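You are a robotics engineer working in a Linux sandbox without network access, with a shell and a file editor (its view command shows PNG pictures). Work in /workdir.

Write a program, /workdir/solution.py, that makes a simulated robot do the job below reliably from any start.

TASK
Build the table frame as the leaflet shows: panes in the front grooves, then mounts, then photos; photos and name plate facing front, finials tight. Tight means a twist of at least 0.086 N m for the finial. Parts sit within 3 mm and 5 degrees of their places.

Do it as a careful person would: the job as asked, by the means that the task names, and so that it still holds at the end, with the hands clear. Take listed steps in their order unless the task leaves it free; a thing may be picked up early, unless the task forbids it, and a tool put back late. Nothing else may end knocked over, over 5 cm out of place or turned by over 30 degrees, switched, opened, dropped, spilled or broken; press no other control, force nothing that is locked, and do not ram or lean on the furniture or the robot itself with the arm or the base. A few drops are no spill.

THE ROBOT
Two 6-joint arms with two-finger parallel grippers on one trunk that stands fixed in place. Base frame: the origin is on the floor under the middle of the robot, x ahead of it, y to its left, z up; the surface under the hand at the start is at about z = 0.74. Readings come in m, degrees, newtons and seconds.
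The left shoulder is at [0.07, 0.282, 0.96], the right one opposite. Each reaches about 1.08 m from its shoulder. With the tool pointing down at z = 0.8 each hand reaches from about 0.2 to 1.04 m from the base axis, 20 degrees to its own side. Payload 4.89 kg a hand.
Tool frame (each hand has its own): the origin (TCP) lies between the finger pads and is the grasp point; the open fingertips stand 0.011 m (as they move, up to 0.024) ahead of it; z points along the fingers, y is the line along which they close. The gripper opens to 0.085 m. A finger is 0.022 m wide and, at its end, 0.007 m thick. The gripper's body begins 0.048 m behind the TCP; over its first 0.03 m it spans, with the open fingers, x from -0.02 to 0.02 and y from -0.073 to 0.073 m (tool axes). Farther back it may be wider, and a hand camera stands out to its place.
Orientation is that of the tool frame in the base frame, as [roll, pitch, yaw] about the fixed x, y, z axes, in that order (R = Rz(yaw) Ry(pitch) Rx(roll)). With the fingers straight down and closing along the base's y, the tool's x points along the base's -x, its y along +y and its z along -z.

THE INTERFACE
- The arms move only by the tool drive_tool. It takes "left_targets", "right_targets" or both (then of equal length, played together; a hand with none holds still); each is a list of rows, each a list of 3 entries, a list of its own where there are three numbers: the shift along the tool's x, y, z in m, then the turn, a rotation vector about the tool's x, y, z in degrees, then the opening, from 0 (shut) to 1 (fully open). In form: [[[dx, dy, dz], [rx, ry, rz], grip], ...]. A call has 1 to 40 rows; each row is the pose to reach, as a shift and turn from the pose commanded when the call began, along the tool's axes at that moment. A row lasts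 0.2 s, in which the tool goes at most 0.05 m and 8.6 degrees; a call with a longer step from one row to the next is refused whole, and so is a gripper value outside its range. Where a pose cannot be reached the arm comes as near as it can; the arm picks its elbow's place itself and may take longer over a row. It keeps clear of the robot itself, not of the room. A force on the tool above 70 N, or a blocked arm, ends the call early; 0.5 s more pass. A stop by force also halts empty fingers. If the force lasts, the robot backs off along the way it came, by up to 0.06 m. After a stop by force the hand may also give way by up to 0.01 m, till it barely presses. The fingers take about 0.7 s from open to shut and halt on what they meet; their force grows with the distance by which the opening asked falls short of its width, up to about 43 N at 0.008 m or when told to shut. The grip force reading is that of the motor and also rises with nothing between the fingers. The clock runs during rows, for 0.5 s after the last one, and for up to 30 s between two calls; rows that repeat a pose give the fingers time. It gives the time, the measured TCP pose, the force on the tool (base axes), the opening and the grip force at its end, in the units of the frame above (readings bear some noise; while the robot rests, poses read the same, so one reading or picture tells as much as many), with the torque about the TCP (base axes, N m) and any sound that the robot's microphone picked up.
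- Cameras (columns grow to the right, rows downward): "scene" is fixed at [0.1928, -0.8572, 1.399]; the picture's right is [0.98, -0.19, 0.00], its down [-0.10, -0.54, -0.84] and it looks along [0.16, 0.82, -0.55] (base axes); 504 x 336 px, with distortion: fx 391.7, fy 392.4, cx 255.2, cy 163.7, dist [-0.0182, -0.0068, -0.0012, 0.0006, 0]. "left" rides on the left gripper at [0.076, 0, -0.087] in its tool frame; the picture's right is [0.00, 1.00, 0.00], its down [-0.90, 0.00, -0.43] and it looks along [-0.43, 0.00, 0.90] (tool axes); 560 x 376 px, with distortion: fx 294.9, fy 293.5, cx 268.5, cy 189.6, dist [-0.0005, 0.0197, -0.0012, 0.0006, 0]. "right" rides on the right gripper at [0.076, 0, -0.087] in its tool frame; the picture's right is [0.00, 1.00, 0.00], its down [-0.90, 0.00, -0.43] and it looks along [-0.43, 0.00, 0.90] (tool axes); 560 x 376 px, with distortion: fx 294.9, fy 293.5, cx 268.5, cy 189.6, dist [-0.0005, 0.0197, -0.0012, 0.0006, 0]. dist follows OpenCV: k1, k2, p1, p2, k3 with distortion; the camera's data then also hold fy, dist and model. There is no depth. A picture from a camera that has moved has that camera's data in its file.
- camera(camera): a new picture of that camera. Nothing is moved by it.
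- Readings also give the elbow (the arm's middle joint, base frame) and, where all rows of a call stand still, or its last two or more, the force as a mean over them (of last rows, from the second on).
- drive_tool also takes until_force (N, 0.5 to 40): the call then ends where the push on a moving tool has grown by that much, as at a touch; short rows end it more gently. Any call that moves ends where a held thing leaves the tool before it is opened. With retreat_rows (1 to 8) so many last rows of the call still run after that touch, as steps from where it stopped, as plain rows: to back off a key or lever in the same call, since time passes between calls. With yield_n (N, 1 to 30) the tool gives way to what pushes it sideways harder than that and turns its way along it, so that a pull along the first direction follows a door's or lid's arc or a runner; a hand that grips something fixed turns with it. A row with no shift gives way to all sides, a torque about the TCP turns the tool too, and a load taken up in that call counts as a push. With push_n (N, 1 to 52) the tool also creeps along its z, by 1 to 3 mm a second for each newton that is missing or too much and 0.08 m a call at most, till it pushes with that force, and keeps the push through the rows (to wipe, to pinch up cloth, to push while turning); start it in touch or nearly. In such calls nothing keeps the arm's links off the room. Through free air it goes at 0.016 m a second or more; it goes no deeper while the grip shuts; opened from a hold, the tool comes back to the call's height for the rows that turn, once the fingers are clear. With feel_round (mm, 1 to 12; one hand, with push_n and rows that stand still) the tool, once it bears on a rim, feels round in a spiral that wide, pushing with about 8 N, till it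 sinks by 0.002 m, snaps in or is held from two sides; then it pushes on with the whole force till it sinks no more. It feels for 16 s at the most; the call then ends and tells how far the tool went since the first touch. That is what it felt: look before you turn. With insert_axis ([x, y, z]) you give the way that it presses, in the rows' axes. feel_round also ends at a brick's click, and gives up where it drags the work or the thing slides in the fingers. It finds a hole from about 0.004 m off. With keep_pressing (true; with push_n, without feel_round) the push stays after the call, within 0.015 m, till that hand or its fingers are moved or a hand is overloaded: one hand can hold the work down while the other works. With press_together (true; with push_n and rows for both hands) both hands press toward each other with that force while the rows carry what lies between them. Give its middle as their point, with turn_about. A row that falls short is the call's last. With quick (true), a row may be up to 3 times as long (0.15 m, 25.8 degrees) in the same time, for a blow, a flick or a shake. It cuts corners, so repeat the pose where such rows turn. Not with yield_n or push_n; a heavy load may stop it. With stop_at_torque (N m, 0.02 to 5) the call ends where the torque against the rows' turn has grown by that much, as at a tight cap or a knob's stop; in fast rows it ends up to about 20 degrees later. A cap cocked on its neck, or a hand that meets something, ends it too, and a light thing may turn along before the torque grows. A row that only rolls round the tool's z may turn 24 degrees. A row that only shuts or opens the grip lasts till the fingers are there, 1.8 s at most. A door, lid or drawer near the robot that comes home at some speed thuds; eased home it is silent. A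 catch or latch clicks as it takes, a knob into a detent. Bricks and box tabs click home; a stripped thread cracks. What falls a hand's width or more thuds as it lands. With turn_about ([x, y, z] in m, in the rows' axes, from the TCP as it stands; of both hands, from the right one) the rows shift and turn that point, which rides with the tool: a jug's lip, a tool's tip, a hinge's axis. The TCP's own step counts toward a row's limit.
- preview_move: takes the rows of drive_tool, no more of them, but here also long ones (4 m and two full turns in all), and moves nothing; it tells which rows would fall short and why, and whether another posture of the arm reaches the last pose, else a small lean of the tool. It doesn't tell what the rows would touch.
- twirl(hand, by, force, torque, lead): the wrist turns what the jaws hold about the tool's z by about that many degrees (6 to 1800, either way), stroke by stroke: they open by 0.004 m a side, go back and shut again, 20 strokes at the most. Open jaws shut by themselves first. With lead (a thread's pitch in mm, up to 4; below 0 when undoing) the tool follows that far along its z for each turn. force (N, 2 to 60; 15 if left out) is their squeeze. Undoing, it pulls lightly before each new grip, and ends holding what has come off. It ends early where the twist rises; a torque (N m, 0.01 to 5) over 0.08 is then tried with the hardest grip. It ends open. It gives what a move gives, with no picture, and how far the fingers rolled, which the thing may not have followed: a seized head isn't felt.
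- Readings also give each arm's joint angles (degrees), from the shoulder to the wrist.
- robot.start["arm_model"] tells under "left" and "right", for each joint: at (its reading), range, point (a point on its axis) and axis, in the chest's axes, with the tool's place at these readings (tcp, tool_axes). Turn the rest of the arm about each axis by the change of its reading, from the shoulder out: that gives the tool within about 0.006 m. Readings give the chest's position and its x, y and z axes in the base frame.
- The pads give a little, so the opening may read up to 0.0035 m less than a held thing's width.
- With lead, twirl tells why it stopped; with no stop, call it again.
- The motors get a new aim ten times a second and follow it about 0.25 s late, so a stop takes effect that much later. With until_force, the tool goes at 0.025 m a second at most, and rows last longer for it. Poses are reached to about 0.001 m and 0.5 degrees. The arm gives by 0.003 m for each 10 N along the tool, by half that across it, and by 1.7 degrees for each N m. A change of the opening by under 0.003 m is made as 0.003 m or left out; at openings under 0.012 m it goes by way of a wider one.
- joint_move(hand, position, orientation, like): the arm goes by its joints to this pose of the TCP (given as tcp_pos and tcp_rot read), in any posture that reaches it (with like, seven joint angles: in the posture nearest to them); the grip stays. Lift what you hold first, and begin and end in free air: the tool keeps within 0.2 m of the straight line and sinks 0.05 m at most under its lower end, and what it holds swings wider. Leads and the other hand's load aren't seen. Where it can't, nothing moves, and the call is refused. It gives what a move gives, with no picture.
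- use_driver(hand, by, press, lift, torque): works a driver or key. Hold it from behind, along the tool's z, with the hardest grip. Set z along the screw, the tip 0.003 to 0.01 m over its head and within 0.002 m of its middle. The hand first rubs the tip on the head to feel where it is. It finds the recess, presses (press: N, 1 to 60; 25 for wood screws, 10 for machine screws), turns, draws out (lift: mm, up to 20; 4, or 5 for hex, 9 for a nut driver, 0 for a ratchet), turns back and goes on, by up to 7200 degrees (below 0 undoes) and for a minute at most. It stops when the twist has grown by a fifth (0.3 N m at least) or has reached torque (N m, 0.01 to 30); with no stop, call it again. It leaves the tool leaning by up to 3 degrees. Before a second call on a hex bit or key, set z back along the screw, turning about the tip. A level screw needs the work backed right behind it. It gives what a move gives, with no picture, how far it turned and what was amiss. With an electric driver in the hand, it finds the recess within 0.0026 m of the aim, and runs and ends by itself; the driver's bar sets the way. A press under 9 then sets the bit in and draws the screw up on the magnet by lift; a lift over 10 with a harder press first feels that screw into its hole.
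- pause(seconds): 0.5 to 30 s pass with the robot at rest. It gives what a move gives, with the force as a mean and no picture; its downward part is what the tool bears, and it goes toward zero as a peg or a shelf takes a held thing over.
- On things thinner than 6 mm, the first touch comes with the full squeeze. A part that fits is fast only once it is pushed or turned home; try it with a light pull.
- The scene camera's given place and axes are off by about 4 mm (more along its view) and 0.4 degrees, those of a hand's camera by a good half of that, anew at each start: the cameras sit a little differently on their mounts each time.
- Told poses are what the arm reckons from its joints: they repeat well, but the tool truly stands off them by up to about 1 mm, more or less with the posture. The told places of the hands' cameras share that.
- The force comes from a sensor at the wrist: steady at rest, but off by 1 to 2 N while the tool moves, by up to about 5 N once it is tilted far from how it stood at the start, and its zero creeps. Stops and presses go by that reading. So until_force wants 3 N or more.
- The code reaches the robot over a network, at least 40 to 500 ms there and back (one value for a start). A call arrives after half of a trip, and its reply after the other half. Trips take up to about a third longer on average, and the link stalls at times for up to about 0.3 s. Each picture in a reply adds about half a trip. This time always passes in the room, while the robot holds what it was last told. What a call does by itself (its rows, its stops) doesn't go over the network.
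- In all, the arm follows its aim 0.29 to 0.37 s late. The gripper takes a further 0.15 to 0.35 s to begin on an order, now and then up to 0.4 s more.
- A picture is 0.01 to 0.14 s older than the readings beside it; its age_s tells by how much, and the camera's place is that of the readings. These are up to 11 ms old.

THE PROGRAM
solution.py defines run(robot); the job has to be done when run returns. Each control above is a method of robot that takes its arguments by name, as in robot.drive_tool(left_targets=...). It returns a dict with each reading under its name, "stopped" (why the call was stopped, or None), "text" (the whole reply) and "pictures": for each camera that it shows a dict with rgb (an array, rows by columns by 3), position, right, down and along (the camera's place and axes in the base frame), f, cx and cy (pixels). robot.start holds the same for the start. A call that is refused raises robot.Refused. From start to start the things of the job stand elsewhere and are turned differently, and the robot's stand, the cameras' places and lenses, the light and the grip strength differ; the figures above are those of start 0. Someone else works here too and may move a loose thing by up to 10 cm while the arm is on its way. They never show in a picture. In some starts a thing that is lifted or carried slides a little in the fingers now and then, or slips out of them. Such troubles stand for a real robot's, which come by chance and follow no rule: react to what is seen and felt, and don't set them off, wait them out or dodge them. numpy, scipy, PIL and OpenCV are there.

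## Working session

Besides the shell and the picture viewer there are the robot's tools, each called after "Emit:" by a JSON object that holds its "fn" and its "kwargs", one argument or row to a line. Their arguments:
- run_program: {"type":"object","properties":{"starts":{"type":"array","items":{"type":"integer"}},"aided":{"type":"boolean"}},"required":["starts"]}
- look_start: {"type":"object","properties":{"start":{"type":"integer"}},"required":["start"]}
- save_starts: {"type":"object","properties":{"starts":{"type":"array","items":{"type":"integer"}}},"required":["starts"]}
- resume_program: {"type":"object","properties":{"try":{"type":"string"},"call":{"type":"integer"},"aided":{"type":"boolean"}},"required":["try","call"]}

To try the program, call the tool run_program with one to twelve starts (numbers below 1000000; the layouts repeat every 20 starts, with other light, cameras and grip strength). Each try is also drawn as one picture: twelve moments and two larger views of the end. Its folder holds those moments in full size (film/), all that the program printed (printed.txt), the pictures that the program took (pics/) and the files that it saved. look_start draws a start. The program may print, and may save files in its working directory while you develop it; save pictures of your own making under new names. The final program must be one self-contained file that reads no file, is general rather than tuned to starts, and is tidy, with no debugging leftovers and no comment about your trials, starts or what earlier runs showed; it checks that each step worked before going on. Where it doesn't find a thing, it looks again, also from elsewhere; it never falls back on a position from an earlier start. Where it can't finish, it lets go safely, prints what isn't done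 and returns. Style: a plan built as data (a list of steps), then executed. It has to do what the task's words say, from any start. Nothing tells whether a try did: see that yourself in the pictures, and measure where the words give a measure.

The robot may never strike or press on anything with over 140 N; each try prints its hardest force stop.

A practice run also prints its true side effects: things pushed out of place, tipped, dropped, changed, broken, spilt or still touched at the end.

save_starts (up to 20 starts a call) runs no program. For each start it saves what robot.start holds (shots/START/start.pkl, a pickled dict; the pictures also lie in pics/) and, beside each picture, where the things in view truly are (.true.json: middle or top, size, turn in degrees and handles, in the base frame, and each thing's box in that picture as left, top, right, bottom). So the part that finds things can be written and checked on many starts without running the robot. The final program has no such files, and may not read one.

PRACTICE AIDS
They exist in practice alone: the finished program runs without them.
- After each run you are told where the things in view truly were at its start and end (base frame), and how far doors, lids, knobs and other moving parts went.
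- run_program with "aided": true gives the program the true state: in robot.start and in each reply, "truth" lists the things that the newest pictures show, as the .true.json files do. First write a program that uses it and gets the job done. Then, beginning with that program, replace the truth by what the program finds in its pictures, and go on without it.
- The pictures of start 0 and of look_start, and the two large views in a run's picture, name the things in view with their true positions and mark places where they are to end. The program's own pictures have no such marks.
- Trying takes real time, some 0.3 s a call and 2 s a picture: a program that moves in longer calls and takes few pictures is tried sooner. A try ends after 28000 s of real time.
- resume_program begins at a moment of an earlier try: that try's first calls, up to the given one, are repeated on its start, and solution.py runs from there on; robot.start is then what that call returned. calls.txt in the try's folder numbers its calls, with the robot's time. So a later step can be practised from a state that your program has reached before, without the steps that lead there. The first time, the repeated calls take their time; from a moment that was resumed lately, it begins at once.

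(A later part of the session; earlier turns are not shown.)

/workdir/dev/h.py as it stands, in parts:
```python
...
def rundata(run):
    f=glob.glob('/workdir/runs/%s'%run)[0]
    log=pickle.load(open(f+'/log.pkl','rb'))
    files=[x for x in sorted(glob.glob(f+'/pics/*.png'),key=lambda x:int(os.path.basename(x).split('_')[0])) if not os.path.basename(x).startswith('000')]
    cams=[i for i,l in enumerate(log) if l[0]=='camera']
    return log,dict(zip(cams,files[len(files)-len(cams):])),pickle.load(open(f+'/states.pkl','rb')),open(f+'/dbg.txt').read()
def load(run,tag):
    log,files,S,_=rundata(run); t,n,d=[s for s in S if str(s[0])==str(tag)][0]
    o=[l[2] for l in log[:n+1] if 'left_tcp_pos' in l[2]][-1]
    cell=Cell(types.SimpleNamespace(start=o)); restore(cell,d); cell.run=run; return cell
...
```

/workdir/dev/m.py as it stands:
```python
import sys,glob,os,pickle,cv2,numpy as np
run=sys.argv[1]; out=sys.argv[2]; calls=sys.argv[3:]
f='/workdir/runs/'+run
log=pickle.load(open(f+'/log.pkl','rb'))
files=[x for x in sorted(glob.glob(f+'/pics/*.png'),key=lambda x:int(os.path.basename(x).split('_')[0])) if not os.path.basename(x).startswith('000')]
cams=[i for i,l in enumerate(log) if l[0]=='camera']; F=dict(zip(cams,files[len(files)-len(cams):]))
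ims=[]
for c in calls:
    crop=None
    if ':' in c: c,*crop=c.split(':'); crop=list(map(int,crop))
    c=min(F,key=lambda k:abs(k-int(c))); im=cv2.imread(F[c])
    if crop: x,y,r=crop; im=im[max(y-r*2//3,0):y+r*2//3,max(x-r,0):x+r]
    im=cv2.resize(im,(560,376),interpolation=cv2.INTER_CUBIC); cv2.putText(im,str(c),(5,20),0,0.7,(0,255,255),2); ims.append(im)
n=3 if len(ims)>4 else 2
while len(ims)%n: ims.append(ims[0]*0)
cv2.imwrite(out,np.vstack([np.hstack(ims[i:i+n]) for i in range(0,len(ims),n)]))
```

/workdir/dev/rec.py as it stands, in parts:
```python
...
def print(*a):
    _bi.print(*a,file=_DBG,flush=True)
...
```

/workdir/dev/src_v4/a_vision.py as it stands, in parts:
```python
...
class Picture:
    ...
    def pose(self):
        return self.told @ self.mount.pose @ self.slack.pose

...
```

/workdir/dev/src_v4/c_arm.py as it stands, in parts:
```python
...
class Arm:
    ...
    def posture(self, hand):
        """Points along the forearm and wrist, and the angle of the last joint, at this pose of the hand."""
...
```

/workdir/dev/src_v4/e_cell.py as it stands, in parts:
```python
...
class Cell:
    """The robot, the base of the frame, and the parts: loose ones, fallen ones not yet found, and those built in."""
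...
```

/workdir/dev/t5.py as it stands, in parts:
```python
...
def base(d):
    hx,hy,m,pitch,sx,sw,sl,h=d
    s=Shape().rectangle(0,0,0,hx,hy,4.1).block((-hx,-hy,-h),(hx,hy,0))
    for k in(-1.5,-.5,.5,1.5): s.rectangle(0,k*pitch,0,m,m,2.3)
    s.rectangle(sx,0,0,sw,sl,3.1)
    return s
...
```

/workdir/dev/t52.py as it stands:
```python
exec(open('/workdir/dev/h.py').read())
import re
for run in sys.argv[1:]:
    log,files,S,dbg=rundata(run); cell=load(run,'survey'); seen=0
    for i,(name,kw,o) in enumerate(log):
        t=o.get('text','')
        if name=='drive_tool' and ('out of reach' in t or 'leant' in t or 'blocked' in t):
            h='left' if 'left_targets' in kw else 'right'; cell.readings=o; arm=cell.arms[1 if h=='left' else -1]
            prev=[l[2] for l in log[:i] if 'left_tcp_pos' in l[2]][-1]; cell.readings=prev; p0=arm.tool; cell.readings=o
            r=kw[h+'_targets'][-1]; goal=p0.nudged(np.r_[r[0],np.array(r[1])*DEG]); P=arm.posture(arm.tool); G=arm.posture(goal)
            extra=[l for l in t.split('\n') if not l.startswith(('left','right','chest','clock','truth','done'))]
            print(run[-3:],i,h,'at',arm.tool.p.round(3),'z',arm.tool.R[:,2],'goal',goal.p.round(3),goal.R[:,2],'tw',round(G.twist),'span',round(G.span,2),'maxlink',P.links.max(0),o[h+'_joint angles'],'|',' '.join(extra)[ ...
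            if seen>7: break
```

```bash
cd /workdir && sed -i 's/if seen>7: break/pass/' dev/t52.py && python3 dev/t52.py 022_start142 | grep -i forearm | cut -c1-420 | head -4; python3 dev/m.py 022_start142 v/a.png 683 687 689 693;  python3 dev/m.py 022_start140 v/b.png 2436 2440 2447 2455; cat > dev/t53.py <<'E'
exec(open('/workdir/dev/h.py').read())
for run in sys.argv[1:]:
    log,files,S,dbg=rundata(run); cell=load(run,'survey'); mx=np.zeros(3); mn=9; my=0
    for i,(name,kw,o) in enumerate(log):
        if 'left_tcp_pos' not in o: continue
        cell.readings=o
        for arm in cell.arms.values():
            L=arm.posture(arm.tool).links
            mx=np.maximum(mx,(L*(1,arm.side,1)).max(0)); mn=min(mn,np.linalg.norm(L[:,:2]-(0.07,-0.282*arm.side),axis=1).min()); my=max(my,o[arm.name+'_elbow'][1]*arm.side)
    print(run,cell.base.pose.p,mx,round(mn,3),my)
E
python3 dev/t53.py 018_start122 018_start123 018_start125 018_start126 022_start140 022_start143
```

```text
142 694 left at [0.44 0.32 1.03] z [-0.22 -0.6  -0.77] goal [0.43 0.35 0.82] [ 0.   -0.75 -0.66] tw 132 span 0.29 maxlink [0.49 0.55 1.33] [-24.5, -6.6, 0.0, 113.4, 76.5, 63.2, 105.8] | the left forearm leant on something, up to 23 N hardest press of base, trunk or arm so far: 212 N stops so far: 15, the hardest at 70 N stopped in row 31 (left hand): the
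142 695 left at [0.44 0.31 1.03] z [-0.23 -0.6  -0.77] goal [0.45 0.35 1.07] [-0.22 -0.6  -0.77] tw 104 span 0.49 maxlink [0.49 0.55 1.33] [-23.0, -6.8, 0.0, 113.1, 76.4, 62.7, 107.0] | the left forearm leant on something, up to 66 N hardest press of base, trunk or arm so far: 212 N stops so far: 16, the hardest at 70 N stopped in row 3 (left hand): the 
142 711 left at [0.45 0.3  1.03] z [-0.16 -0.63 -0.76] goal [0.43 0.36 0.81] [ 0.02 -0.81 -0.58] tw -56 span 0.3 maxlink [0.49 0.54 1.32] [-23.1, -6.7, 0.0, 114.5, 80.3, 58.8, -48.2] | the left forearm leant on something, up to 45 N hardest press of base, trunk or arm so far: 212 N stops so far: 17, the hardest at 70 N stopped in row 13 (left hand): the
142 712 left at [0.46 0.31 1.05] z [-0.16 -0.63 -0.76] goal [0.46 0.34 1.07] [-0.16 -0.63 -0.76] tw -51 span 0.48 maxlink [0.49 0.54 1.33] [-23.0, -7.1, 0.0, 112.1, 77.6, 58.7, -48.1] | the left forearm leant on something, up to 57 N hardest press of base, trunk or arm so far: 212 N stops so far: 18, the hardest at 70 N stopped in row 5 (left hand): the 
018_start122 [ 0.46 -0.1   0.78] [0.67 0.56 1.45] 0.259 0.4831
018_start123 [ 0.46 -0.05  0.78] [0.62 0.52 1.39] 0.259 0.482
018_start125 [ 0.46 -0.05  0.78] [0.56 0.53 1.39] 0.258 0.473
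018_start126 [ 0.46 -0.05  0.78] [0.65 0.53 1.39] 0.317 0.4739
022_start140 [ 0.46 -0.05  0.78] [0.65 0.55 1.44] 0.254 0.4821
022_start143 [ 0.46 -0.05  0.78] [0.67 0.53 1.46] 0.093 0.503
```

View /workdir/v/a.png

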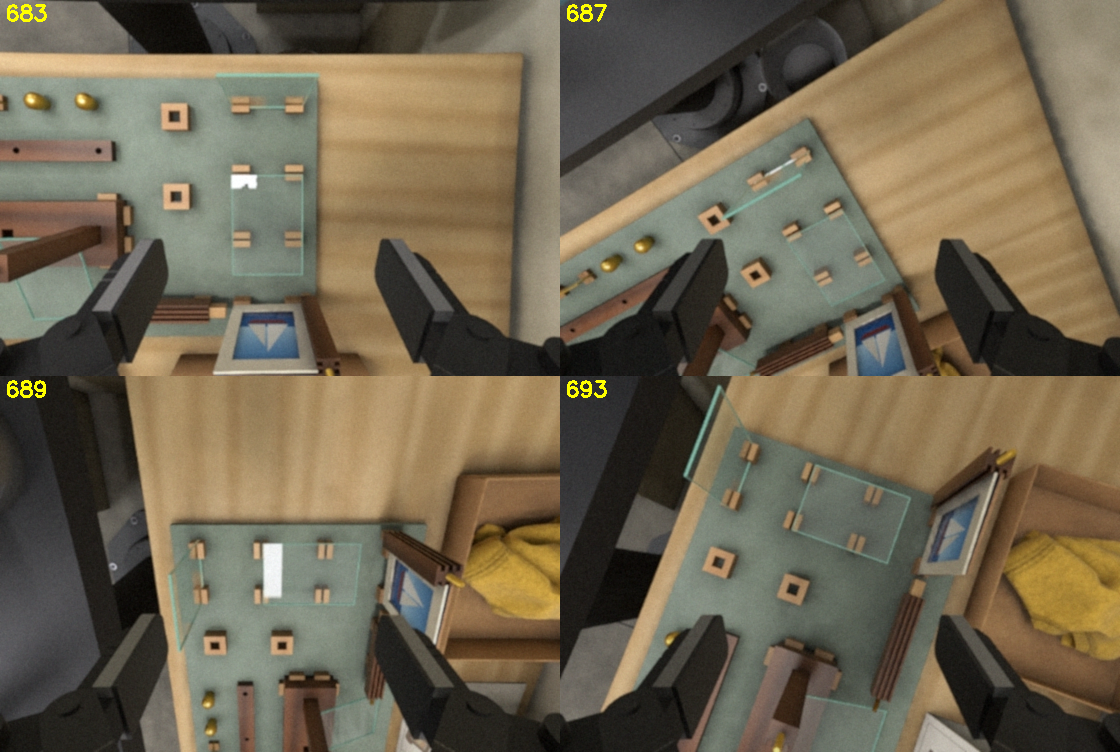

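View /workdir/v/b.png

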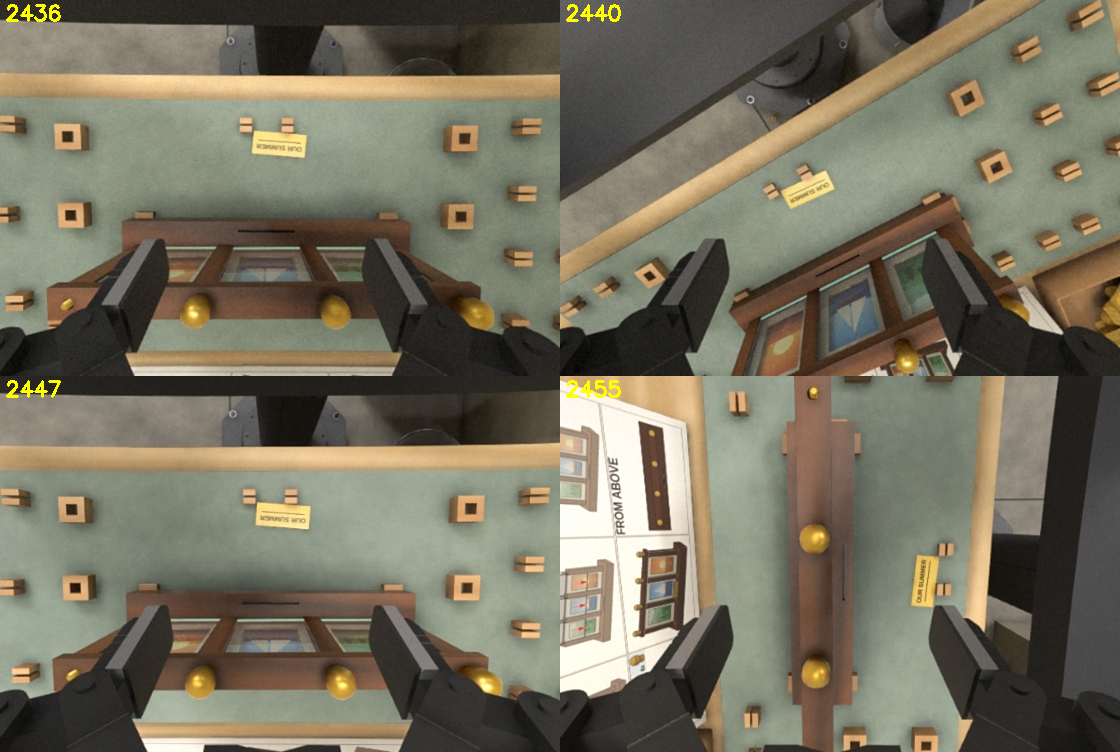

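```bash
cd /workdir && cat > dev/t54.py <<'E'
exec(open('/workdir/dev/h.py').read())
np.set_printoptions(precision=3)
for f in sorted(glob.glob('/workdir/runs/01[1-8]*/log.pkl'))+sorted(glob.glob('/workdir/runs/022*/log.pkl')):
    log=pickle.load(open(f,'rb')); cell=Cell(types.SimpleNamespace(start=log[0][2])); best={1:(0,),-1:(0,)}; hits=[]
    for i,(name,kw,o) in enumerate(log):
        if 'left_tcp_pos' not in o: continue
        cell.readings=o
        for s,arm in cell.arms.items():
            L=arm.posture(arm.tool).links; k=(L[:,1]*s).argmax()
            if 'leant' in o['text'] and arm.name+'_targets' in kw: hits.append((i,arm.name[0],L[k].round(3).tolist(),round(L[:,0].max(),3)))
            elif L[k,1]*s>best[s][0]: best[s]=(round(L[k,1]*s,3),i,L[k,[0,2]].round(2).tolist())
    print(f.split('/')[-2],best[1],best[-1],len(hits),hits[-2:])
E
python3 dev/t54.py | cut -c1-220
```

```text
011_start0 (np.float64(0.481), 1, [0.29, 1.36]) (np.float64(0.525), 313, [0.27, 1.36]) 0 []
011_start4 (np.float64(0.49), 0, [0.55, 1.31]) (np.float64(0.525), 6, [0.28, 1.36]) 3 [(410, 'l', [0.28, 0.381, 0.829], np.float64(0.347)), (411, 'l', [0.281, 0.382, 0.829], np.float64(0.348))]
011_start5 (np.float64(0.481), 5, [0.29, 1.36]) (np.float64(0.525), 126, [0.27, 1.36]) 0 []
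011_start7 (np.float64(0.481), 2, [0.29, 1.36]) (np.float64(0.525), 320, [0.28, 1.36]) 3 [(421, 'l', [0.301, 0.348, 0.837], np.float64(0.346)), (422, 'l', [0.281, 0.376, 0.865], np.float64(0.347))]
011_start9 (np.float64(0.481), 6, [0.29, 1.36]) (np.float64(0.524), 237, [0.28, 1.36]) 0 []
012_start2 (np.float64(0.481), 5, [0.29, 1.36]) (np.float64(0.556), 6, [0.27, 1.36]) 0 []
012_start3 (np.float64(0.481), 1, [0.29, 1.36]) (np.float64(0.525), 93, [0.28, 1.36]) 0 []
012_start6 (np.float64(0.48), 2, [0.29, 1.36]) (np.float64(0.525), 171, [0.28, 1.36]) 0 []
012_start8 (np.float64(0.481), 5, [0.29, 1.36]) (np.float64(0.525), 130, [0.28, 1.36]) 0 []
013_start1 (np.float64(0.532), 0, [0.55, 1.33]) (np.float64(0.527), 739, [0.28, 1.36]) 0 []
013_start10 (np.float64(0.481), 6, [0.29, 1.36]) (np.float64(0.525), 504, [0.27, 1.36]) 0 []
013_start12 (np.float64(0.482), 5, [0.29, 1.36]) (np.float64(0.525), 447, [0.27, 1.36]) 0 []
013_start13 (np.float64(0.481), 5, [0.29, 1.36]) (np.float64(0.525), 195, [0.28, 1.36]) 0 []
013_start14 (np.float64(0.53), 0, [0.52, 1.3]) (np.float64(0.525), 593, [0.28, 1.36]) 0 []
013_start3 (np.float64(0.481), 1, [0.29, 1.36]) (np.float64(0.525), 40, [0.27, 1.36]) 0 []
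014_start15 (np.float64(0.481), 6, [0.29, 1.36]) (np.float64(0.555), 158, [0.27, 1.41]) 0 []
014_start16 (np.float64(0.494), 745, [0.31, 1.29]) (np.float64(0.592), 299, [0.37, 1.07]) 0 []
014_start17 (np.float64(0.504), 0, [0.44, 1.24]) (np.float64(0.543), 269, [0.28, 1.28]) 0 []
014_start18 (np.float64(0.52), 273, [0.2, 1.06]) (np.float64(0.69), 412, [0.23, 1.01]) 2 [(226, 'l', [0.298, 0.033, 1.197], np.float64(0.391)), (228, 'l', [0.31, 0.233, 1.38], np.float64(0.47))]
014_start19 (np.float64(0.489), 0, [0.52, 1.33]) (np.float64(0.525), 19, [0.28, 1.36]) 0 []
014_start2 (np.float64(0.481), 5, [0.29, 1.36]) (np.float64(0.712), 560, [0.27, 1.05]) 0 []
015_start100 (np.float64(0.525), 153, [0.27, 1.36]) (np.float64(0.524), 681, [0.27, 1.36]) 0 []
015_start102 (np.float64(0.546), 1174, [0.36, 1.06]) (np.float64(0.554), 816, [0.28, 1.26]) 0 []
015_start104 (np.float64(0.546), 721, [0.68, 1.08]) (np.float64(0.524), 815, [0.27, 1.36]) 0 []
015_start106 (np.float64(0.525), 548, [0.27, 1.36]) (np.float64(0.525), 228, [0.27, 1.36]) 0 []
015_start108 (np.float64(0.525), 252, [0.27, 1.36]) (np.float64(0.525), 37, [0.27, 1.36]) 0 []
016_start108 (np.float64(0.524), 120, [0.27, 1.36]) (np.float64(0.525), 24, [0.27, 1.36]) 0 []
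017_start108 (np.float64(0.524), 32, [0.27, 1.36]) (np.float64(0.524), 98, [0.27, 1.36]) 0 []
018_start120 (np.float64(0.525), 544, [0.27, 1.36]) (np.float64(0.525), 31, [0.29, 1.26]) 0 []
018_start121 (np.float64(0.525), 590, [0.27, 1.36]) (np.float64(0.525), 402, [0.27, 1.36]) 0 []
018_start122 (np.float64(0.525), 333, [0.27, 1.36]) (np.float64(0.556), 31, [0.28, 1.26]) 0 []
018_start123 (np.float64(0.525), 248, [0.27, 1.36]) (np.float64(0.525), 224, [0.28, 1.36]) 0 []
018_start124 (np.float64(0.554), 0, [0.52, 1.31]) (np.float64(0.525), 428, [0.27, 1.36]) 0 []
018_start125 (np.float64(0.524), 154, [0.27, 1.36]) (np.float64(0.525), 556, [0.27, 1.36]) 0 []
018_start126 (np.float64(0.531), 1, [0.52, 1.32]) (np.float64(0.525), 31, [0.29, 1.26]) 0 []
018_start127 (np.float64(0.525), 280, [0.28, 1.36]) (np.float64(0.524), 239, [0.27, 1.36]) 0 []
022_start140 (np.float64(0.525), 1785, [0.27, 1.36]) (np.float64(0.552), 266, [0.39, 1.29]) 0 []
022_start141 (np.float64(0.525), 311, [0.27, 1.36]) (np.float64(0.525), 101, [0.27, 1.36]) 0 []
022_start142 (np.float64(0.525), 1091, [0.27, 1.36]) (np.float64(0.576), 176, [0.27, 1.28]) 20 [(728, 'l', [0.416, 0.553, 1.271], np.float64(0.538)), (729, 'l', [0.419, 0.545, 1.276], np.float64(0.539))]
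022_start143 (np.float64(0.534), 0, [0.55, 1.26]) (np.float64(0.525), 806, [0.27, 1.36]) 0 []
```

```bash
cd /workdir && wc -l src/*.py && cat dev/final.sh dev/mk.sh dev/ed.py && ls runs | tail -30
```

```text
  452 src/a_vision.py
  176 src/b_kit.py
  176 src/c_arm.py
  293 src/d_find.py
  206 src/e_cell.py
  266 src/f_handle.py
  261 src/g_recover.py
  122 src/h_steps.py
   51 src/y_plan.py
   14 src/z_run.py
 2017 total
#!/bin/bash
cd /workdir; cat src/0_head.py src/[a-z]_*.py 2>/dev/null | grep -v '#D$' > solution.py; python3 -m py_compile solution.py; wc solution.py; python3 -m pyflakes solution.py 2>/dev/null
#!/bin/bash
cd /workdir; cat src/[a-y]_*.py dev/rec.py > solution.py
if [ -n "$2" ]; then python3 - "$2" "$3" >> solution.py <<'P'
import sys,pickle,glob
S=pickle.load(open(glob.glob('/workdir/runs/%s*'%sys.argv[1])[0]+'/states.pkl','rb'))
t,n,d=[s for s in S if str(s[0])==sys.argv[2]][0]
print('STATE=',repr(d)); print('TAG=',repr(t)); print('RUN=',repr(sys.argv[1])); print('resume at call',n,file=sys.stderr)
P
else echo "STATE=None" >> solution.py; fi
cat dev/$1.py >> solution.py
def sub(f,a,b):
    s=open('/workdir/src/'+f).read(); assert s.count(a)==1,(f,a,s.count(a)); open('/workdir/src/'+f,'w').write(s.replace(a,b))
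014_start18
014_start19
014_start2
015_start100
015_start101
015_start102
015_start103
015_start104
015_start105
015_start106
015_start107
015_start108
015_start109
016_start108
017_start108
018_start120
018_start121
018_start122
018_start123
018_start124
018_start125
018_start126
018_start127
019_start127
020_start127
021_start127
022_start140
022_start141
022_start142
022_start143
```

```bash
cd /workdir && cat src/a_vision.py src/b_kit.py
```

```text
import contextlib
import copy
import functools
import itertools
from collections import namedtuple

import cv2
import numpy as np
from scipy import ndimage
from scipy.spatial import cKDTree
from scipy.spatial.distance import cdist
from scipy.spatial.transform import Rotation

MM = 0.001
DEG = np.pi / 180
EX, EY, EZ = np.eye(3)


# ---------------------------------------------------------------- geometry

def turn(axis, degrees):
    return Rotation.from_rotvec(np.multiply(axis, degrees * DEG)).as_matrix()


def rotvec(R):
    return Rotation.from_matrix(R).as_rotvec()


def unit(v):
    return v / np.maximum(np.linalg.norm(v, axis=-1, keepdims=True), 1e-12)


def angle_between(a, b):
    return np.arccos(np.clip(a @ b, -1, 1)) / DEG


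def swing(a, b):
    """The shortest turn that takes the direction a to the direction b."""
    return turn(unit(np.cross(a, b)), angle_between(a, b))


def mm(*values):
    return np.array(values, float) * MM


class Pose:
    """A place p and an orientation R; a @ b chains two poses, a(points) maps points."""

    def __init__(self, p=(0, 0, 0), R=None):
        self.p = np.array(p, float)
        self.R = np.eye(3) if R is None else np.array(R, float)

    def __matmul__(self, other):
        return Pose(self(other.p), self.R @ other.R)

    def __call__(self, points):
        return np.asarray(points, float) @ self.R.T + self.p

    def inverse(self):
        return Pose(-self.R.T @ self.p, self.R.T)

    def shifted(self, shift):
        return Pose(self.p + shift, self.R)

    def nudged(self, step):
        """Shifted and turned by six small numbers, given along its own axes."""
        return self @ Pose(step[:3], Rotation.from_rotvec(step[3:]).as_matrix())

    def step_to(self, other):
        relative = self.inverse() @ other
        return np.concatenate([relative.p, rotvec(relative.R)])

    def own_steps(self, steps):
        """Steps of the frame that this pose is given in, as steps along its own axes."""
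        shifts = steps[:, :3] + Rotation.from_rotvec(steps[:, 3:]).apply(self.p) - self.p
        return np.c_[shifts @ self.R, steps[:, 3:] @ self.R]

    @property
    def yaw(self):
        return np.arctan2(self.R[1, 0], self.R[0, 0]) / DEG

    @property
    def tilt(self):
        return angle_between(self.R[:, 2], EZ)

    def near(self, other, shift, angle):
        step = self.step_to(other)
        return np.linalg.norm(step[:3]) < shift * MM and np.linalg.norm(step[3:]) < angle * DEG


def spread(shift, angle):
    """Six standard deviations, from millimetres and degrees."""
    return np.concatenate([np.broadcast_to(shift, 3) * MM, np.broadcast_to(angle, 3) * DEG])


class Shape:
    """Points along the edges of a thing, and the blocks that it is made of (built in mm)."""

    def __init__(self, clear=False):
        self.clear = clear
        self.points = np.zeros((0, 3))
        self.tangents = np.zeros((0, 3))
        self.blocks = np.zeros((0, 2, 3))

    def add(self, points, tangents):
        self.points = np.vstack([self.points, points * MM])
        self.tangents = np.vstack([self.tangents, np.broadcast_to(tangents, points.shape)])
        return self

    def line(self, a, b, gap):
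        a, b = np.array(a, float), np.array(b, float)
        count = max(1, round(np.linalg.norm(b - a) / gap))
        return self.add(a + np.outer((np.arange(count) + 0.5) / count, b - a), unit(b - a))

    def loop(self, corners, gap):
        for a, b in zip(corners, corners[1:] + corners[:1]):
            self.line(a, b, gap)
        return self

    def rectangle(self, x, y, z, half_x, half_y, gap):
        signs = ((-1, -1), (1, -1), (1, 1), (-1, 1))
        return self.loop([(x + i * half_x, y + j * half_y, z) for i, j in signs], gap)

    def circle(self, centre, radius, count):
        angles = np.arange(count) * 2 * np.pi / count
        spokes = np.outer(np.cos(angles), EX) + np.outer(np.sin(angles), EY)
        return self.add(np.array(centre) + radius * spokes, np.cross(EZ, spokes))

    def prism(self, outline, low, high, gap, upright_gap):
        for z in (low, high):
            self.loop([(x, y, z) for x, y in outline], gap)
        for x, y in outline:
            self.line((x, y, low), (x, y, high), upright_gap)
        return self

    def block(self, low, high):
        self.blocks = np.concatenate([self.blocks, np.sort([low, high], axis=0)[None] * MM])
        return self

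    def box(self, half_x, half_y, low, high, gap):
        outline = [(-half_x, -half_y), (half_x, -half_y), (half_x, half_y), (-half_x, half_y)]
        return self.prism(outline, low, high, gap, gap)

    def solid_box(self, half_x, half_y, low, high, gap):
        return self.box(half_x, half_y, low, high, gap).block((-half_x, -half_y, low), (half_x, half_y, high))

    def bulk(self):
        """Points all over its surface."""
        faces = [self.points]
        for low, high in self.blocks:
            ticks = [np.linspace(a, b, int((b - a) / (5 * MM)) + 2) for a, b in zip(low, high)]
            points = np.stack(np.meshgrid(*ticks), axis=-1).reshape(-1, 3)
            faces.append(points[((points == low) | (points == high)).any(axis=1)])
        return np.vstack(faces)

    def distance(self, points):
        """From its blocks to the nearest of the points."""
        outside = np.maximum(self.blocks[:, :1] - points, points - self.blocks[:, 1:]).clip(0)
        return np.sqrt((outside * outside).sum(axis=-1).min(initial=1))

    def edges(self, eye):
        return self.points, self.tangents

    def hides(self, eye, points):
        """Which points lie behind a block as seen from eye (all in the shape's axes)."""
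        if self.clear or not len(self.blocks):
            return np.zeros(len(points), bool)
        rays = points - eye
        rays[np.abs(rays) < 1e-9] = 1e-9
        shrunk = self.blocks + np.array([[0.03 * MM], [-0.03 * MM]])
        reach = (shrunk[:, :, None, :] - eye) / rays
        enter, leave = reach.min(axis=1).max(axis=2), reach.max(axis=1).min(axis=2)
        return ((enter < leave) & (enter < 1) & (leave > 0)).any(axis=0)


class TurnedShape(Shape):
    """A solid of revolution about z from its profile [(z, radius), ...]; its only edge is its outline."""

    def __init__(self, profile):
        super().__init__()
        self.profile = np.array(profile, float) * MM
        corners = np.vstack([(self.profile[0, 0], 0), self.profile])
        slopes = np.arctan2(*np.diff(corners, axis=0).T[::-1])
        rings = []
        for i, (a, b) in enumerate(zip(corners[1:], corners[2:])):
            rings += [(*a, slope) for slope in np.arange(slopes[i], slopes[i + 1], -8 * DEG)]
            rings += [(*(a + t * (b - a)), slopes[i + 1]) for t in np.arange(0, 1, MM / np.linalg.norm(b - a))]
        z, radius, slope = np.array(rings).T[:, :, None, None]
        angles = np.arange(0, 360, 6) * DEG
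        spokes = np.outer(np.cos(angles), EX) + np.outer(np.sin(angles), EY)
        self.skin = z * EZ + radius * spokes
        self.normals = np.cos(slope) * spokes - np.sin(slope) * EZ
        self.points = self.skin[::3, ::4].reshape(-1, 3)

    def edges(self, eye):
        facing = ((eye - self.skin) * self.normals).sum(axis=-1) > 0
        rim = facing != np.roll(facing, 1, axis=1)
        rim[1:] |= facing[1:] != facing[:-1]
        points, normals = self.skin[rim], self.normals[rim]
        path = points + np.arange(1, 25, 2)[:, None, None] * MM * unit(eye - points)
        radius = np.interp(path[..., 2], *self.profile.T, left=0, right=0)
        free = (np.linalg.norm(path[..., :2], axis=-1) > radius - 0.3 * MM).all(axis=0)
        return points[free], unit(np.cross(normals, eye - points))[free]


class Body:
    def __init__(self, name, shape, pose):
        self.name, self.shape, self.pose = name, shape, pose

    @property
    def bulk(self):
        return self.pose(self.shape.bulk)


# ---------------------------------------------------------------- pictures

class Picture:
    """One picture of a hand camera. mount.pose corrects its told place, slack the arm's own error."""

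    def __init__(self, data, mount, screens=()):
        axes = np.array([data["right"], data["down"], data["along"]], float).T
        self.told = Pose(data["position"], Rotation.from_matrix(axes).as_matrix())
        self.mount, self.screens = mount, list(screens)
        self.slack = Body("slack", None, Pose())
        self.focal = np.array([data["f"], data.get("fy", data["f"])])
        self.centre = np.array([data["cx"], data["cy"]])
        self.dist = np.array(data.get("dist", np.zeros(5)), float)
        self.rgb = np.array(data["rgb"], np.uint8)
        self.size = np.array(self.rgb.shape[1::-1])

    def layers(self):
        """Its brightness and two tints."""
        red, green, blue = cv2.split(np.float32(self.rgb))
        light = 0.3 * red + 0.59 * green + 0.11 * blue
        tints = [cv2.GaussianBlur(t, (0, 0), 0.7) for t in (0.8 * (red - green), 0.5 * (blue - light))]
        return [cv2.GaussianBlur(light, (0, 0), 0.5), *tints]

    @functools.lru_cache(20)
    def splines(self):
        return [ndimage.spline_filter(layer, output=np.float32) for layer in self.layers()]

    @functools.lru_cache(14)
    def slopes(self, blur):
        """How steeply the blurred layers rise along the rows and along the columns."""
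        layers, offsets = cv2.merge(self.layers()), np.arange(-7, 8)
        bell = cv2.getGaussianKernel(len(offsets), blur).ravel()
        ramp = bell * offsets / blur ** 2 * np.hypot(blur, 1)
        return cv2.sepFilter2D(layers, -1, ramp, bell), cv2.sepFilter2D(layers, -1, bell, ramp)

    @property
    def pose(self):
        return self.told @ self.mount.pose @ self.slack.pose

    @property
    def drift(self):
        """What takes a told pose of the hand to its true one."""
        return self.pose @ (self.told @ self.mount.pose).inverse()

    def project(self, points):
        local = self.pose.inverse()(points)
        depth = np.maximum(local[..., 2], 1e-3)
        x, y = np.clip(local[..., 0] / depth, -3, 3), np.clip(local[..., 1] / depth, -3, 3)
        k1, k2, p1, p2, k3 = self.dist
        r = np.minimum(x * x + y * y, 2.0)
        gain = 1 + r * (k1 + r * (k2 + r * k3))
        bent = np.stack([x * gain + 2 * p1 * x * y + p2 * (r + 2 * x * x),
                         y * gain + 2 * p2 * x * y + p1 * (r + 2 * y * y)], axis=-1)
        return bent * self.focal + self.centre

    def segments(self):
        """Its straight edges, each as the two rays to its ends."""
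        detector, found = cv2.createLineSegmentDetector(), [np.zeros((0, 1, 4))]
        light, *tints = self.layers()
        for layer in (light, *(2 * t + 128 for t in tints)):
            lines = detector.detect(layer.clip(0, 255).astype(np.uint8))[0]
            found += [] if lines is None else [lines]
        ends = np.vstack(found).reshape(-1, 2, 2)
        ends = ends[np.linalg.norm(ends[:, 1] - ends[:, 0], axis=1) > 15]
        plain = cv2.undistortPoints(((ends - self.centre) / self.focal).reshape(-1, 1, 2), np.eye(3), self.dist)
        return unit(np.dstack([plain.reshape(-1, 2, 2), np.ones((len(ends), 2))]) @ self.pose.R.T)

    def inside(self, pixels, border=3):
        return ((pixels > border) & (pixels < self.size - 1 - border)).all(axis=-1)

    def sees(self, points, others=()):
        seen = self.inside(self.project(points))
        eye = self.pose.p
        for body in [*self.screens, *others]:
            back = body.pose.inverse()
            seen[seen] = ~body.shape.hides(back(eye), back(points[seen]))
        return seen

    def colours(self, points):
        pixels = np.clip(np.rint(self.project(points)).astype(int), 0, self.size - 1)
        return self.rgb[pixels[..., 1], pixels[..., 0]].astype(float)

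    def edge_samples(self, body, others=()):
        """The body's edge points in view (own axes), with the picture's unit normals to the edges."""
        points, tangents = body.shape.edges(body.pose.inverse()(self.pose.p))
        seen = self.sees(body.pose(points), [body] + [b for b in others if b is not body])
        points, tangents = points[seen], tangents[seen]
        along = self.project(body.pose(points + MM * tangents)) - self.project(body.pose(points))
        long_enough = np.linalg.norm(along, axis=1) > 0.15
        return points[long_enough], unit(along[long_enough])[:, ::-1] * (1, -1)

    def edge_strength(self, pixels, normals, blur):
        """From 0 to 1: how clearly an edge with these normals runs through these pixels (a table of them)."""
        by_x, by_y = (cv2.remap(slope, np.float32(pixels), None, cv2.INTER_LINEAR) for slope in self.slopes(blur))
        nx, ny = np.float32(normals[..., :1]), np.float32(normals[..., 1:])
        across = np.linalg.norm(by_x * nx + by_y * ny, axis=-1)
        along = np.linalg.norm(by_x * ny - by_y * nx, axis=-1)
        clear = np.maximum(across - along, 0)
        return clear / (clear + 5) * self.inside(pixels, 1)

    def nearest_edges(self, pixels, normals, reach):
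        """How far along each normal the likeliest edge lies (pixels), and its strength from 0 to 1."""
        offsets = np.arange(-np.ceil(2 * reach) - 1.5, np.ceil(2 * reach) + 1.6, 0.5)
        tangents = normals[:, ::-1] * (1, -1)
        grid = (pixels[:, None, None] + offsets[None, :, None, None] * normals[:, None, None]
                + np.array([-1.0, 0.0, 1.0])[None, None, :, None] * tangents[:, None, None])
        profiles = np.stack([ndimage.map_coordinates(s, [grid[..., 1], grid[..., 0]], prefilter=False,
                                                     mode="nearest").mean(axis=2) for s in self.splines()], -1)
        slope = np.linalg.norm(profiles[:, 2:] - profiles[:, :-2], axis=-1)
        before, here, after = slope[:, :-2], slope[:, 1:-1], slope[:, 2:]
        offsets = offsets[2:-2]
        merit = ((here >= before) & (here > after)) * here / (here + 10) * np.exp(-0.5 * (offsets / reach) ** 2)
        pick = np.arange(len(pixels)), merit.argmax(axis=1)
        a, b, c = before[pick], here[pick], after[pick]
        fraction = np.clip(0.5 * (a - c) / np.minimum(a - 2 * b + c, -1e-6), -0.5, 0.5)
        return offsets[pick[1]] + 0.5 * fraction, (merit[pick] > 0) * b * b / (b * b + 16)


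def edge_scores(pictures, points, tangents, blur):
    """For each row of a table of edge points: how clearly these edges show in the pictures, from 0 to 1."""
    total, views = np.zeros(len(points)), np.zeros(len(points))
    tangents = np.broadcast_to(tangents, points.shape)
    for picture in pictures:
        seen = np.flatnonzero(picture.sees(points.mean(axis=1)))
        for rows in np.array_split(seen, points[seen].size // 200000 + 1) if len(seen) else []:
            pixels = picture.project(points[rows])
            normals = unit(picture.project(points[rows] + MM * tangents[rows]) - pixels)[..., ::-1] * (1, -1)
            total[rows] += picture.edge_strength(pixels, normals, blur).mean(axis=1)
            views[rows] += picture.inside(pixels, 1).mean(axis=1)
    return total / (views + 0.5)


def line_scores(pictures, lines):
    spans = lines[:, 1:] - lines[:, :1]
    return edge_scores(pictures, lines[:, :1] + np.linspace(0.1, 0.9, 6)[:, None] * spans, unit(spans), 0.8)


def space_lines(pictures):
    """For each straight edge in the pictures, the line in space (two ends) that they agree on best."""
    segments, lines = [picture.segments() for picture in pictures], []
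    for picture, own in zip(pictures, segments):
        eye, sources, guesses = picture.pose.p, [], []
        for other, theirs in zip(pictures, segments):
            normals, width = np.cross(theirs[:, 0], theirs[:, 1]), (theirs[:, 0] * theirs[:, 1]).sum(axis=1)
            depths = ((normals @ (other.pose.p - eye)) / (own @ normals.T + 1e-12)).transpose(0, 2, 1)
            mine, their = np.nonzero(((depths > 0.08) & (depths < 0.8)).all(axis=2))
            ends = eye + own[mine] * depths[mine, their, :, None]
            toward = unit(ends.mean(axis=1, keepdims=True) - other.pose.p)
            overlap = ((toward * theirs[their]).sum(axis=-1) > width[their, None]).all(axis=1)
            sources.append(mine[overlap])
            guesses.append(ends[overlap])
        sources, guesses = np.concatenate(sources), np.vstack(guesses)
        order = np.argsort(-line_scores(pictures, guesses))
        lines.append(guesses[order[np.unique(sources[order], return_index=True)[1]]])
    return np.vstack(lines)


def search(body, pictures, steps, others=(), blur=1.0):
    """Move the body by that one of the steps (rows of six, own axes) where its edges show best."""
    turns = Rotation.from_rotvec(steps[:, 3:]).as_matrix()
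    score, count = np.zeros(len(steps)), 0
    for picture in pictures:
        points, normals = picture.edge_samples(body, others)
        if not len(points):
            continue
        stride = len(points) // 250 + 1
        for part in np.array_split(np.arange(len(steps)), len(steps) // 300 + 1):
            moved = points[::stride] @ turns[part].transpose(0, 2, 1) + steps[part, None, :3]
            strength = picture.edge_strength(picture.project(body.pose(moved)), normals[::stride], blur)
            score[part] += stride * strength.sum(axis=1)
        count += len(points)
    if count:
        body.pose = body.pose.nudged(steps[score.argmax()])
    return score.max() / max(count, 1)


def grid(**ranges):
    """All steps within +-reach at the given spacing: x, y, z in mm and roll, pitch, yaw in degrees."""
    axes = []
    for name, scale in zip(("x", "y", "z", "roll", "pitch", "yaw"), spread(1, 1)):
        reach, spacing = ranges.get(name, (0, 1))
        count = round(reach / spacing)
        axes.append(np.arange(-count, count + 1) * spacing * scale)
    return np.array(list(itertools.product(*axes)))


def fit(pictures, bodies, free, others=(), reaches=(2.5, 1.8, 1.2, 0.9, 0.8)):
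    """Lay the bodies' edges on those in the pictures by robust least squares.

    free maps whatever may move (bodies, camera mounts, slacks) to its six standard deviations.
    Returns for each body the share of its edge points in view that found an edge."""
    column = {body: 6 * i for i, body in enumerate(free)}
    start = {body: body.pose for body in free}
    prior = np.concatenate(list(free.values())) ** -2.0
    share = {}
    for reach in reaches:
        matrix = np.diag(prior)
        vector = -prior * np.concatenate([start[body].step_to(body.pose) for body in free])
        tally = {body: np.zeros(2) for body in bodies}
        for picture, body in itertools.product(pictures, bodies):
            points, normals = picture.edge_samples(body, [*bodies, *others])
            if not len(points):
                continue
            world = body.pose(points)
            offset, strength = picture.nearest_edges(picture.project(world), normals, reach)
            tally[body] += (strength * (np.abs(offset) < 0.9)).sum(), len(points)
            weight = strength / (1 + (offset / (0.6 * reach)) ** 2) ** 2 / 0.6 ** 2
            local = picture.pose.inverse()(world)
            pull = normals * picture.focal / local[:, 2:]
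            pull = np.c_[pull, -(pull * local[:, :2]).sum(axis=1) / local[:, 2]]
            own = pull @ picture.pose.R.T @ body.pose.R
            by_camera = -np.c_[pull, np.cross(local, pull)]
            rows = np.zeros((len(points), len(prior)))
            for mover, block in ((body, np.c_[own, np.cross(points, own)]),
                                 (picture.mount, by_camera), (picture.slack, by_camera)):
                if mover in column:
                    rows[:, column[mover]:column[mover] + 6] = block
            matrix += rows.T @ (rows * weight[:, None])
            vector += rows.T @ (weight * offset)
        steps = np.linalg.solve(matrix, vector)
        for body, first in column.items():
            body.pose = body.pose.nudged(steps[first:first + 6])
        share = {body: found / max(total, 20) for body, (found, total) in tally.items()}
    return share


def settle(body, pictures, freedom, others, searches):
    """Fit a body where it is thought to be. Each of the searches (steps, margin) counts only if it
    fits better by its margin, since close edges are easily taken for one another."""
    start, tried = body.pose, []
    for steps, margin in [(grid(), 0), *searches]:
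        body.pose = start
        search(body, pictures, steps, others, blur=0.8)
        share = fit(pictures, [body], {body: freedom}, others, reaches=(1.2, 0.9, 0.8))[body]
        tried.append((share - margin, share, body.pose))
    _, share, body.pose = max(tried, key=lambda result: result[0])
    return share


# ---------------------------------------------------------------- the kit (mm; x to the back, y to the left)

BASE_HEIGHT = 30
POST_PITCH, POST_DEPTH, POST_HEIGHT, TENON, STUD = 101.2, 22.4, 128, 20, 18
GROOVE_PITCH = 6.6
SHEET_WIDTH, SHEET_HEIGHT, BORDER = 88.9, 127, 14
RAIL_WIDTH, RAIL_LENGTH, RAIL_HEIGHT = 26, 336, 12
SLOT_X, SLOT_DEPTH, SLOT_LEAN, PLATE_WIDTH, PLATE_HEIGHT = -28, 9, 9, 70, 30
FINIAL_WIDTH, FINIAL_WAIST, FINIAL_HEIGHT = 21, 15.7, 26
POST_Y = [POST_PITCH * (1.5 - i) for i in range(4)]


def base_shape():
    """Origin in the middle of the top face."""
    shape = Shape().rectangle(0, 0, 0, 40, 180, 5).block((-40, -180, -BASE_HEIGHT), (40, 180, 0))
    for y in POST_Y:
        shape.rectangle(0, y, 0, 6.55, 6.55, 1.7)
    return shape.rectangle(SLOT_X, 0, 0, 1.65, 35.6, 4)


def post_shape(double):
    """Origin at the shoulder above the tenon. An end post has its grooves toward -y."""
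    half = POST_DEPTH / 2
    walls = [-half] + [GROOVE_PITCH * i + side for i in (-1, 0, 1) for side in (-2, 2)] + [half]
    comb = [(-half, -10)]
    for a, b in zip(walls[1:-1:2], walls[2::2]):
        comb += [(a, -10), (a, -5), (b, -5), (b, -10)]
    comb.append((half, -10))
    back = [(-x, -y) for x, y in comb] if double else [(half, 10), (-half, 10)]
    shape = Shape().prism(comb + back, 0, POST_HEIGHT, 1.6, 6.5)
    for a, b in zip(walls[::2], walls[1::2]):
        shape.block((a, -10, 0), (b, 10, POST_HEIGHT))
    shape.block((-half, -5, 0), (half, 5 if double else 10, POST_HEIGHT))
    shape.solid_box(6, 6, -TENON, 0, 2)
    return shape.block((-3, -3, POST_HEIGHT), (3, 3, POST_HEIGHT + STUD))


def photo_shape():
    return Shape().solid_box(1.45, SHEET_WIDTH / 2, 0, SHEET_HEIGHT, 2.5)


def pane_shape():
    return Shape(clear=True).solid_box(1.4, SHEET_WIDTH / 2, 0, SHEET_HEIGHT, 2.5)


def mount_shape():
    half, top, border = SHEET_WIDTH / 2, SHEET_HEIGHT, BORDER
    shape = Shape().box(1.4, half, 0, top, 2.5)
    for x in (-1.4, 1.4):
        shape.loop([(x, border - half, border), (x, half - border, border),
                    (x, half - border, top - border), (x, border - half, top - border)], 4)
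    for side in (-1, 1):
        shape.block((-1.4, side * half, 0), (1.4, side * (half - border), top))
    return shape.block((-1.4, -half, 0), (1.4, half, border)).block((-1.4, -half, top - border), (1.4, half, top))


def rail_shape():
    shape = Shape().solid_box(RAIL_WIDTH / 2, RAIL_LENGTH / 2, 0, RAIL_HEIGHT, 4)
    for y in POST_Y:
        shape.circle((0, y, RAIL_HEIGHT), 3.8, 20)
    return shape


def plate_shape():
    return Shape().solid_box(1, PLATE_WIDTH / 2, 0, PLATE_HEIGHT, 1.5)


def finial_shape():
    """Origin in the middle of the waist, where it is widest."""
    profile = [(0, 7.6), (8, 7.6), (12, 10.5), (19.4, 10.5), (24, 6.5), (FINIAL_HEIGHT, 0)]
    return TurnedShape([(z - FINIAL_WAIST, radius) for z, radius in profile])


SHAPES = {"end post": post_shape(False), "double post": post_shape(True), "hill photo": photo_shape(),
          "boat photo": photo_shape(), "sunset photo": photo_shape(), "mount": mount_shape(), "pane": pane_shape(),
          "rail": rail_shape(), "name plate": plate_shape(), "finial": finial_shape()}
SIZES = {kind: (POST_DEPTH, 20, POST_HEIGHT) if kind.endswith("post") else (2.6, SHEET_WIDTH, SHEET_HEIGHT) for kind in SHAPES}
SIZES.update({"rail": (RAIL_WIDTH, RAIL_LENGTH, RAIL_HEIGHT), "name plate": (2, PLATE_WIDTH, PLATE_HEIGHT),
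              "finial": (FINIAL_WIDTH, FINIAL_WIDTH, 0)})


def ways_round(kind):
    """The poses, in a part's own axes, in which it fills much the same box."""
    middle = Pose(mm(0, 0, SIZES[kind][2] / 2))
    yaws = (0, 180, 90, 270) if kind.endswith("post") else (0, 180)
    return [middle @ Pose(R=turn(EZ, yaw) @ turn(EX, roll)) @ middle.inverse() for roll in (0, 180) for yaw in yaws]


class Part(Body):
    """A part of the kit; home is where it was found. One that has fallen is astray and may lie in any way."""

    def __init__(self, kind, pose):
        super().__init__(kind, SHAPES[kind], pose)
        self.home, self.astray = pose, False

    @property
    def middle(self):
        return self.pose(mm(0, 0, SIZES[self.name][2] / 2))

    def encloses(self, point):
        return (np.abs((point - self.middle) @ self.pose.R) < mm(*SIZES[self.name]) / 2 + 1.5 * MM).all()


def jig_shape():
    """The stops round the two ends of the base."""
    shape = Shape()
    for side in (-1, 1):
        shape.block((-48, 146 * side, -BASE_HEIGHT), (48, 174 * side, -10))
        shape.block((-34, 180 * side, -BASE_HEIGHT), (34, 188 * side, -10))
    return shape


def holder_shape(kind):
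    """What a post, a sheet or the plate stands in, in that part's axes."""
    if kind.endswith("post"):
        return Shape().block((-16, -16, -TENON), (16, 16, -2))
    inner, outer, height = (15, 33, 8) if kind == "name plate" else (22, 45, 18)
    return Shape().block((-10, inner, 0), (10, outer, height)).block((-10, -inner, 0), (10, -outer, height))


def outline_shape(half_x, half_y, low, high):
    """The few edges by which an upright thing is first looked for."""
    shape = Shape().rectangle(0, 0, high, half_x, half_y, half_y / 4)
    for x, y in itertools.product((-half_x, half_x), (-half_y, half_y)):
        shape.line((x, y, low), (x, y, high), (high - low) / 5)
    return shape


# ---------------------------------------------------------------- the gripper (mm, tool axes)

FULL_OPENING = 85
CAMERA = Pose(mm(75.6, 0, -86.55), turn(EY, -25.5) @ turn(EZ, 90))


def fingertip(opening):
    """How far the fingertips stand ahead of the TCP: they swing forward as they shut."""
    return np.sqrt(57 ** 2 - (opening / 2 - 3.5) ** 2) - 31.5 - 1.4 * (1 - opening / FULL_OPENING) + 0.9


def gripper_shape(opening):
    """What the gripper may hide in a picture."""
    tip, half = fingertip(opening), opening / 2
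    shape = Shape().block((-38, -43, -300), (38, 43, -62)).block((60, -22, -125), (95, 22, -98))
    for side in (-1, 1):
        shape.block((-12, side * (half - 0.3), tip + 1), (12, side * (half + 15), tip - 40))
        shape.block((-20, side * half, tip - 36), (20, side * (half + 35), -90))
        shape.block((-12, side * half, tip - 45), (12, side * 75, -90))
    return shape


@functools.lru_cache
def hand_shape(opening):
    """The room that the gripper and its camera take up."""
    tip, half = fingertip(opening), opening / 2
    shape = Shape().block((-38, -45, -130), (38, 45, -62)).block((38, -24, -125), (98, 24, -72))
    for side in (-1, 1):
        shape.block((-11, side * half, tip - 8), (11, side * (half + 7.5), tip))
        shape.block((-11, side * half, tip - 20), (11, side * (half + 12), tip - 8))
        shape.block((-14, side * half, tip - 38), (14, side * (half + 16), tip - 20))
        shape.block((-20, side * min(half, 8), -60), (20, side * min(half + 32, 73), tip - 38))
        shape.block((-20, 0, -75), (20, side * max(half + 32, 60), -45))
        shape.block((-20, 0, -100), (20, side * (64 + 0.22 * half), -62))
    return shape


def open_pads_shape():
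    """The edges of the open fingers that their own camera sees."""
    shape = Shape()
    for side in (-1, 1):
        for x, y in ((11.2, 43.96), (11.2, 49.03), (-10.85, 42.6)):
            shape.line((x, side * y, -24), (x, side * y, 6), 2)
        shape.line((-7, side * 42.6, 10.9), (7, side * 42.6, 10.9), 2)
        shape.line((11.2, side * 45, -26.7), (11.2, side * 48.6, -26.7), 1)
    return shape
```

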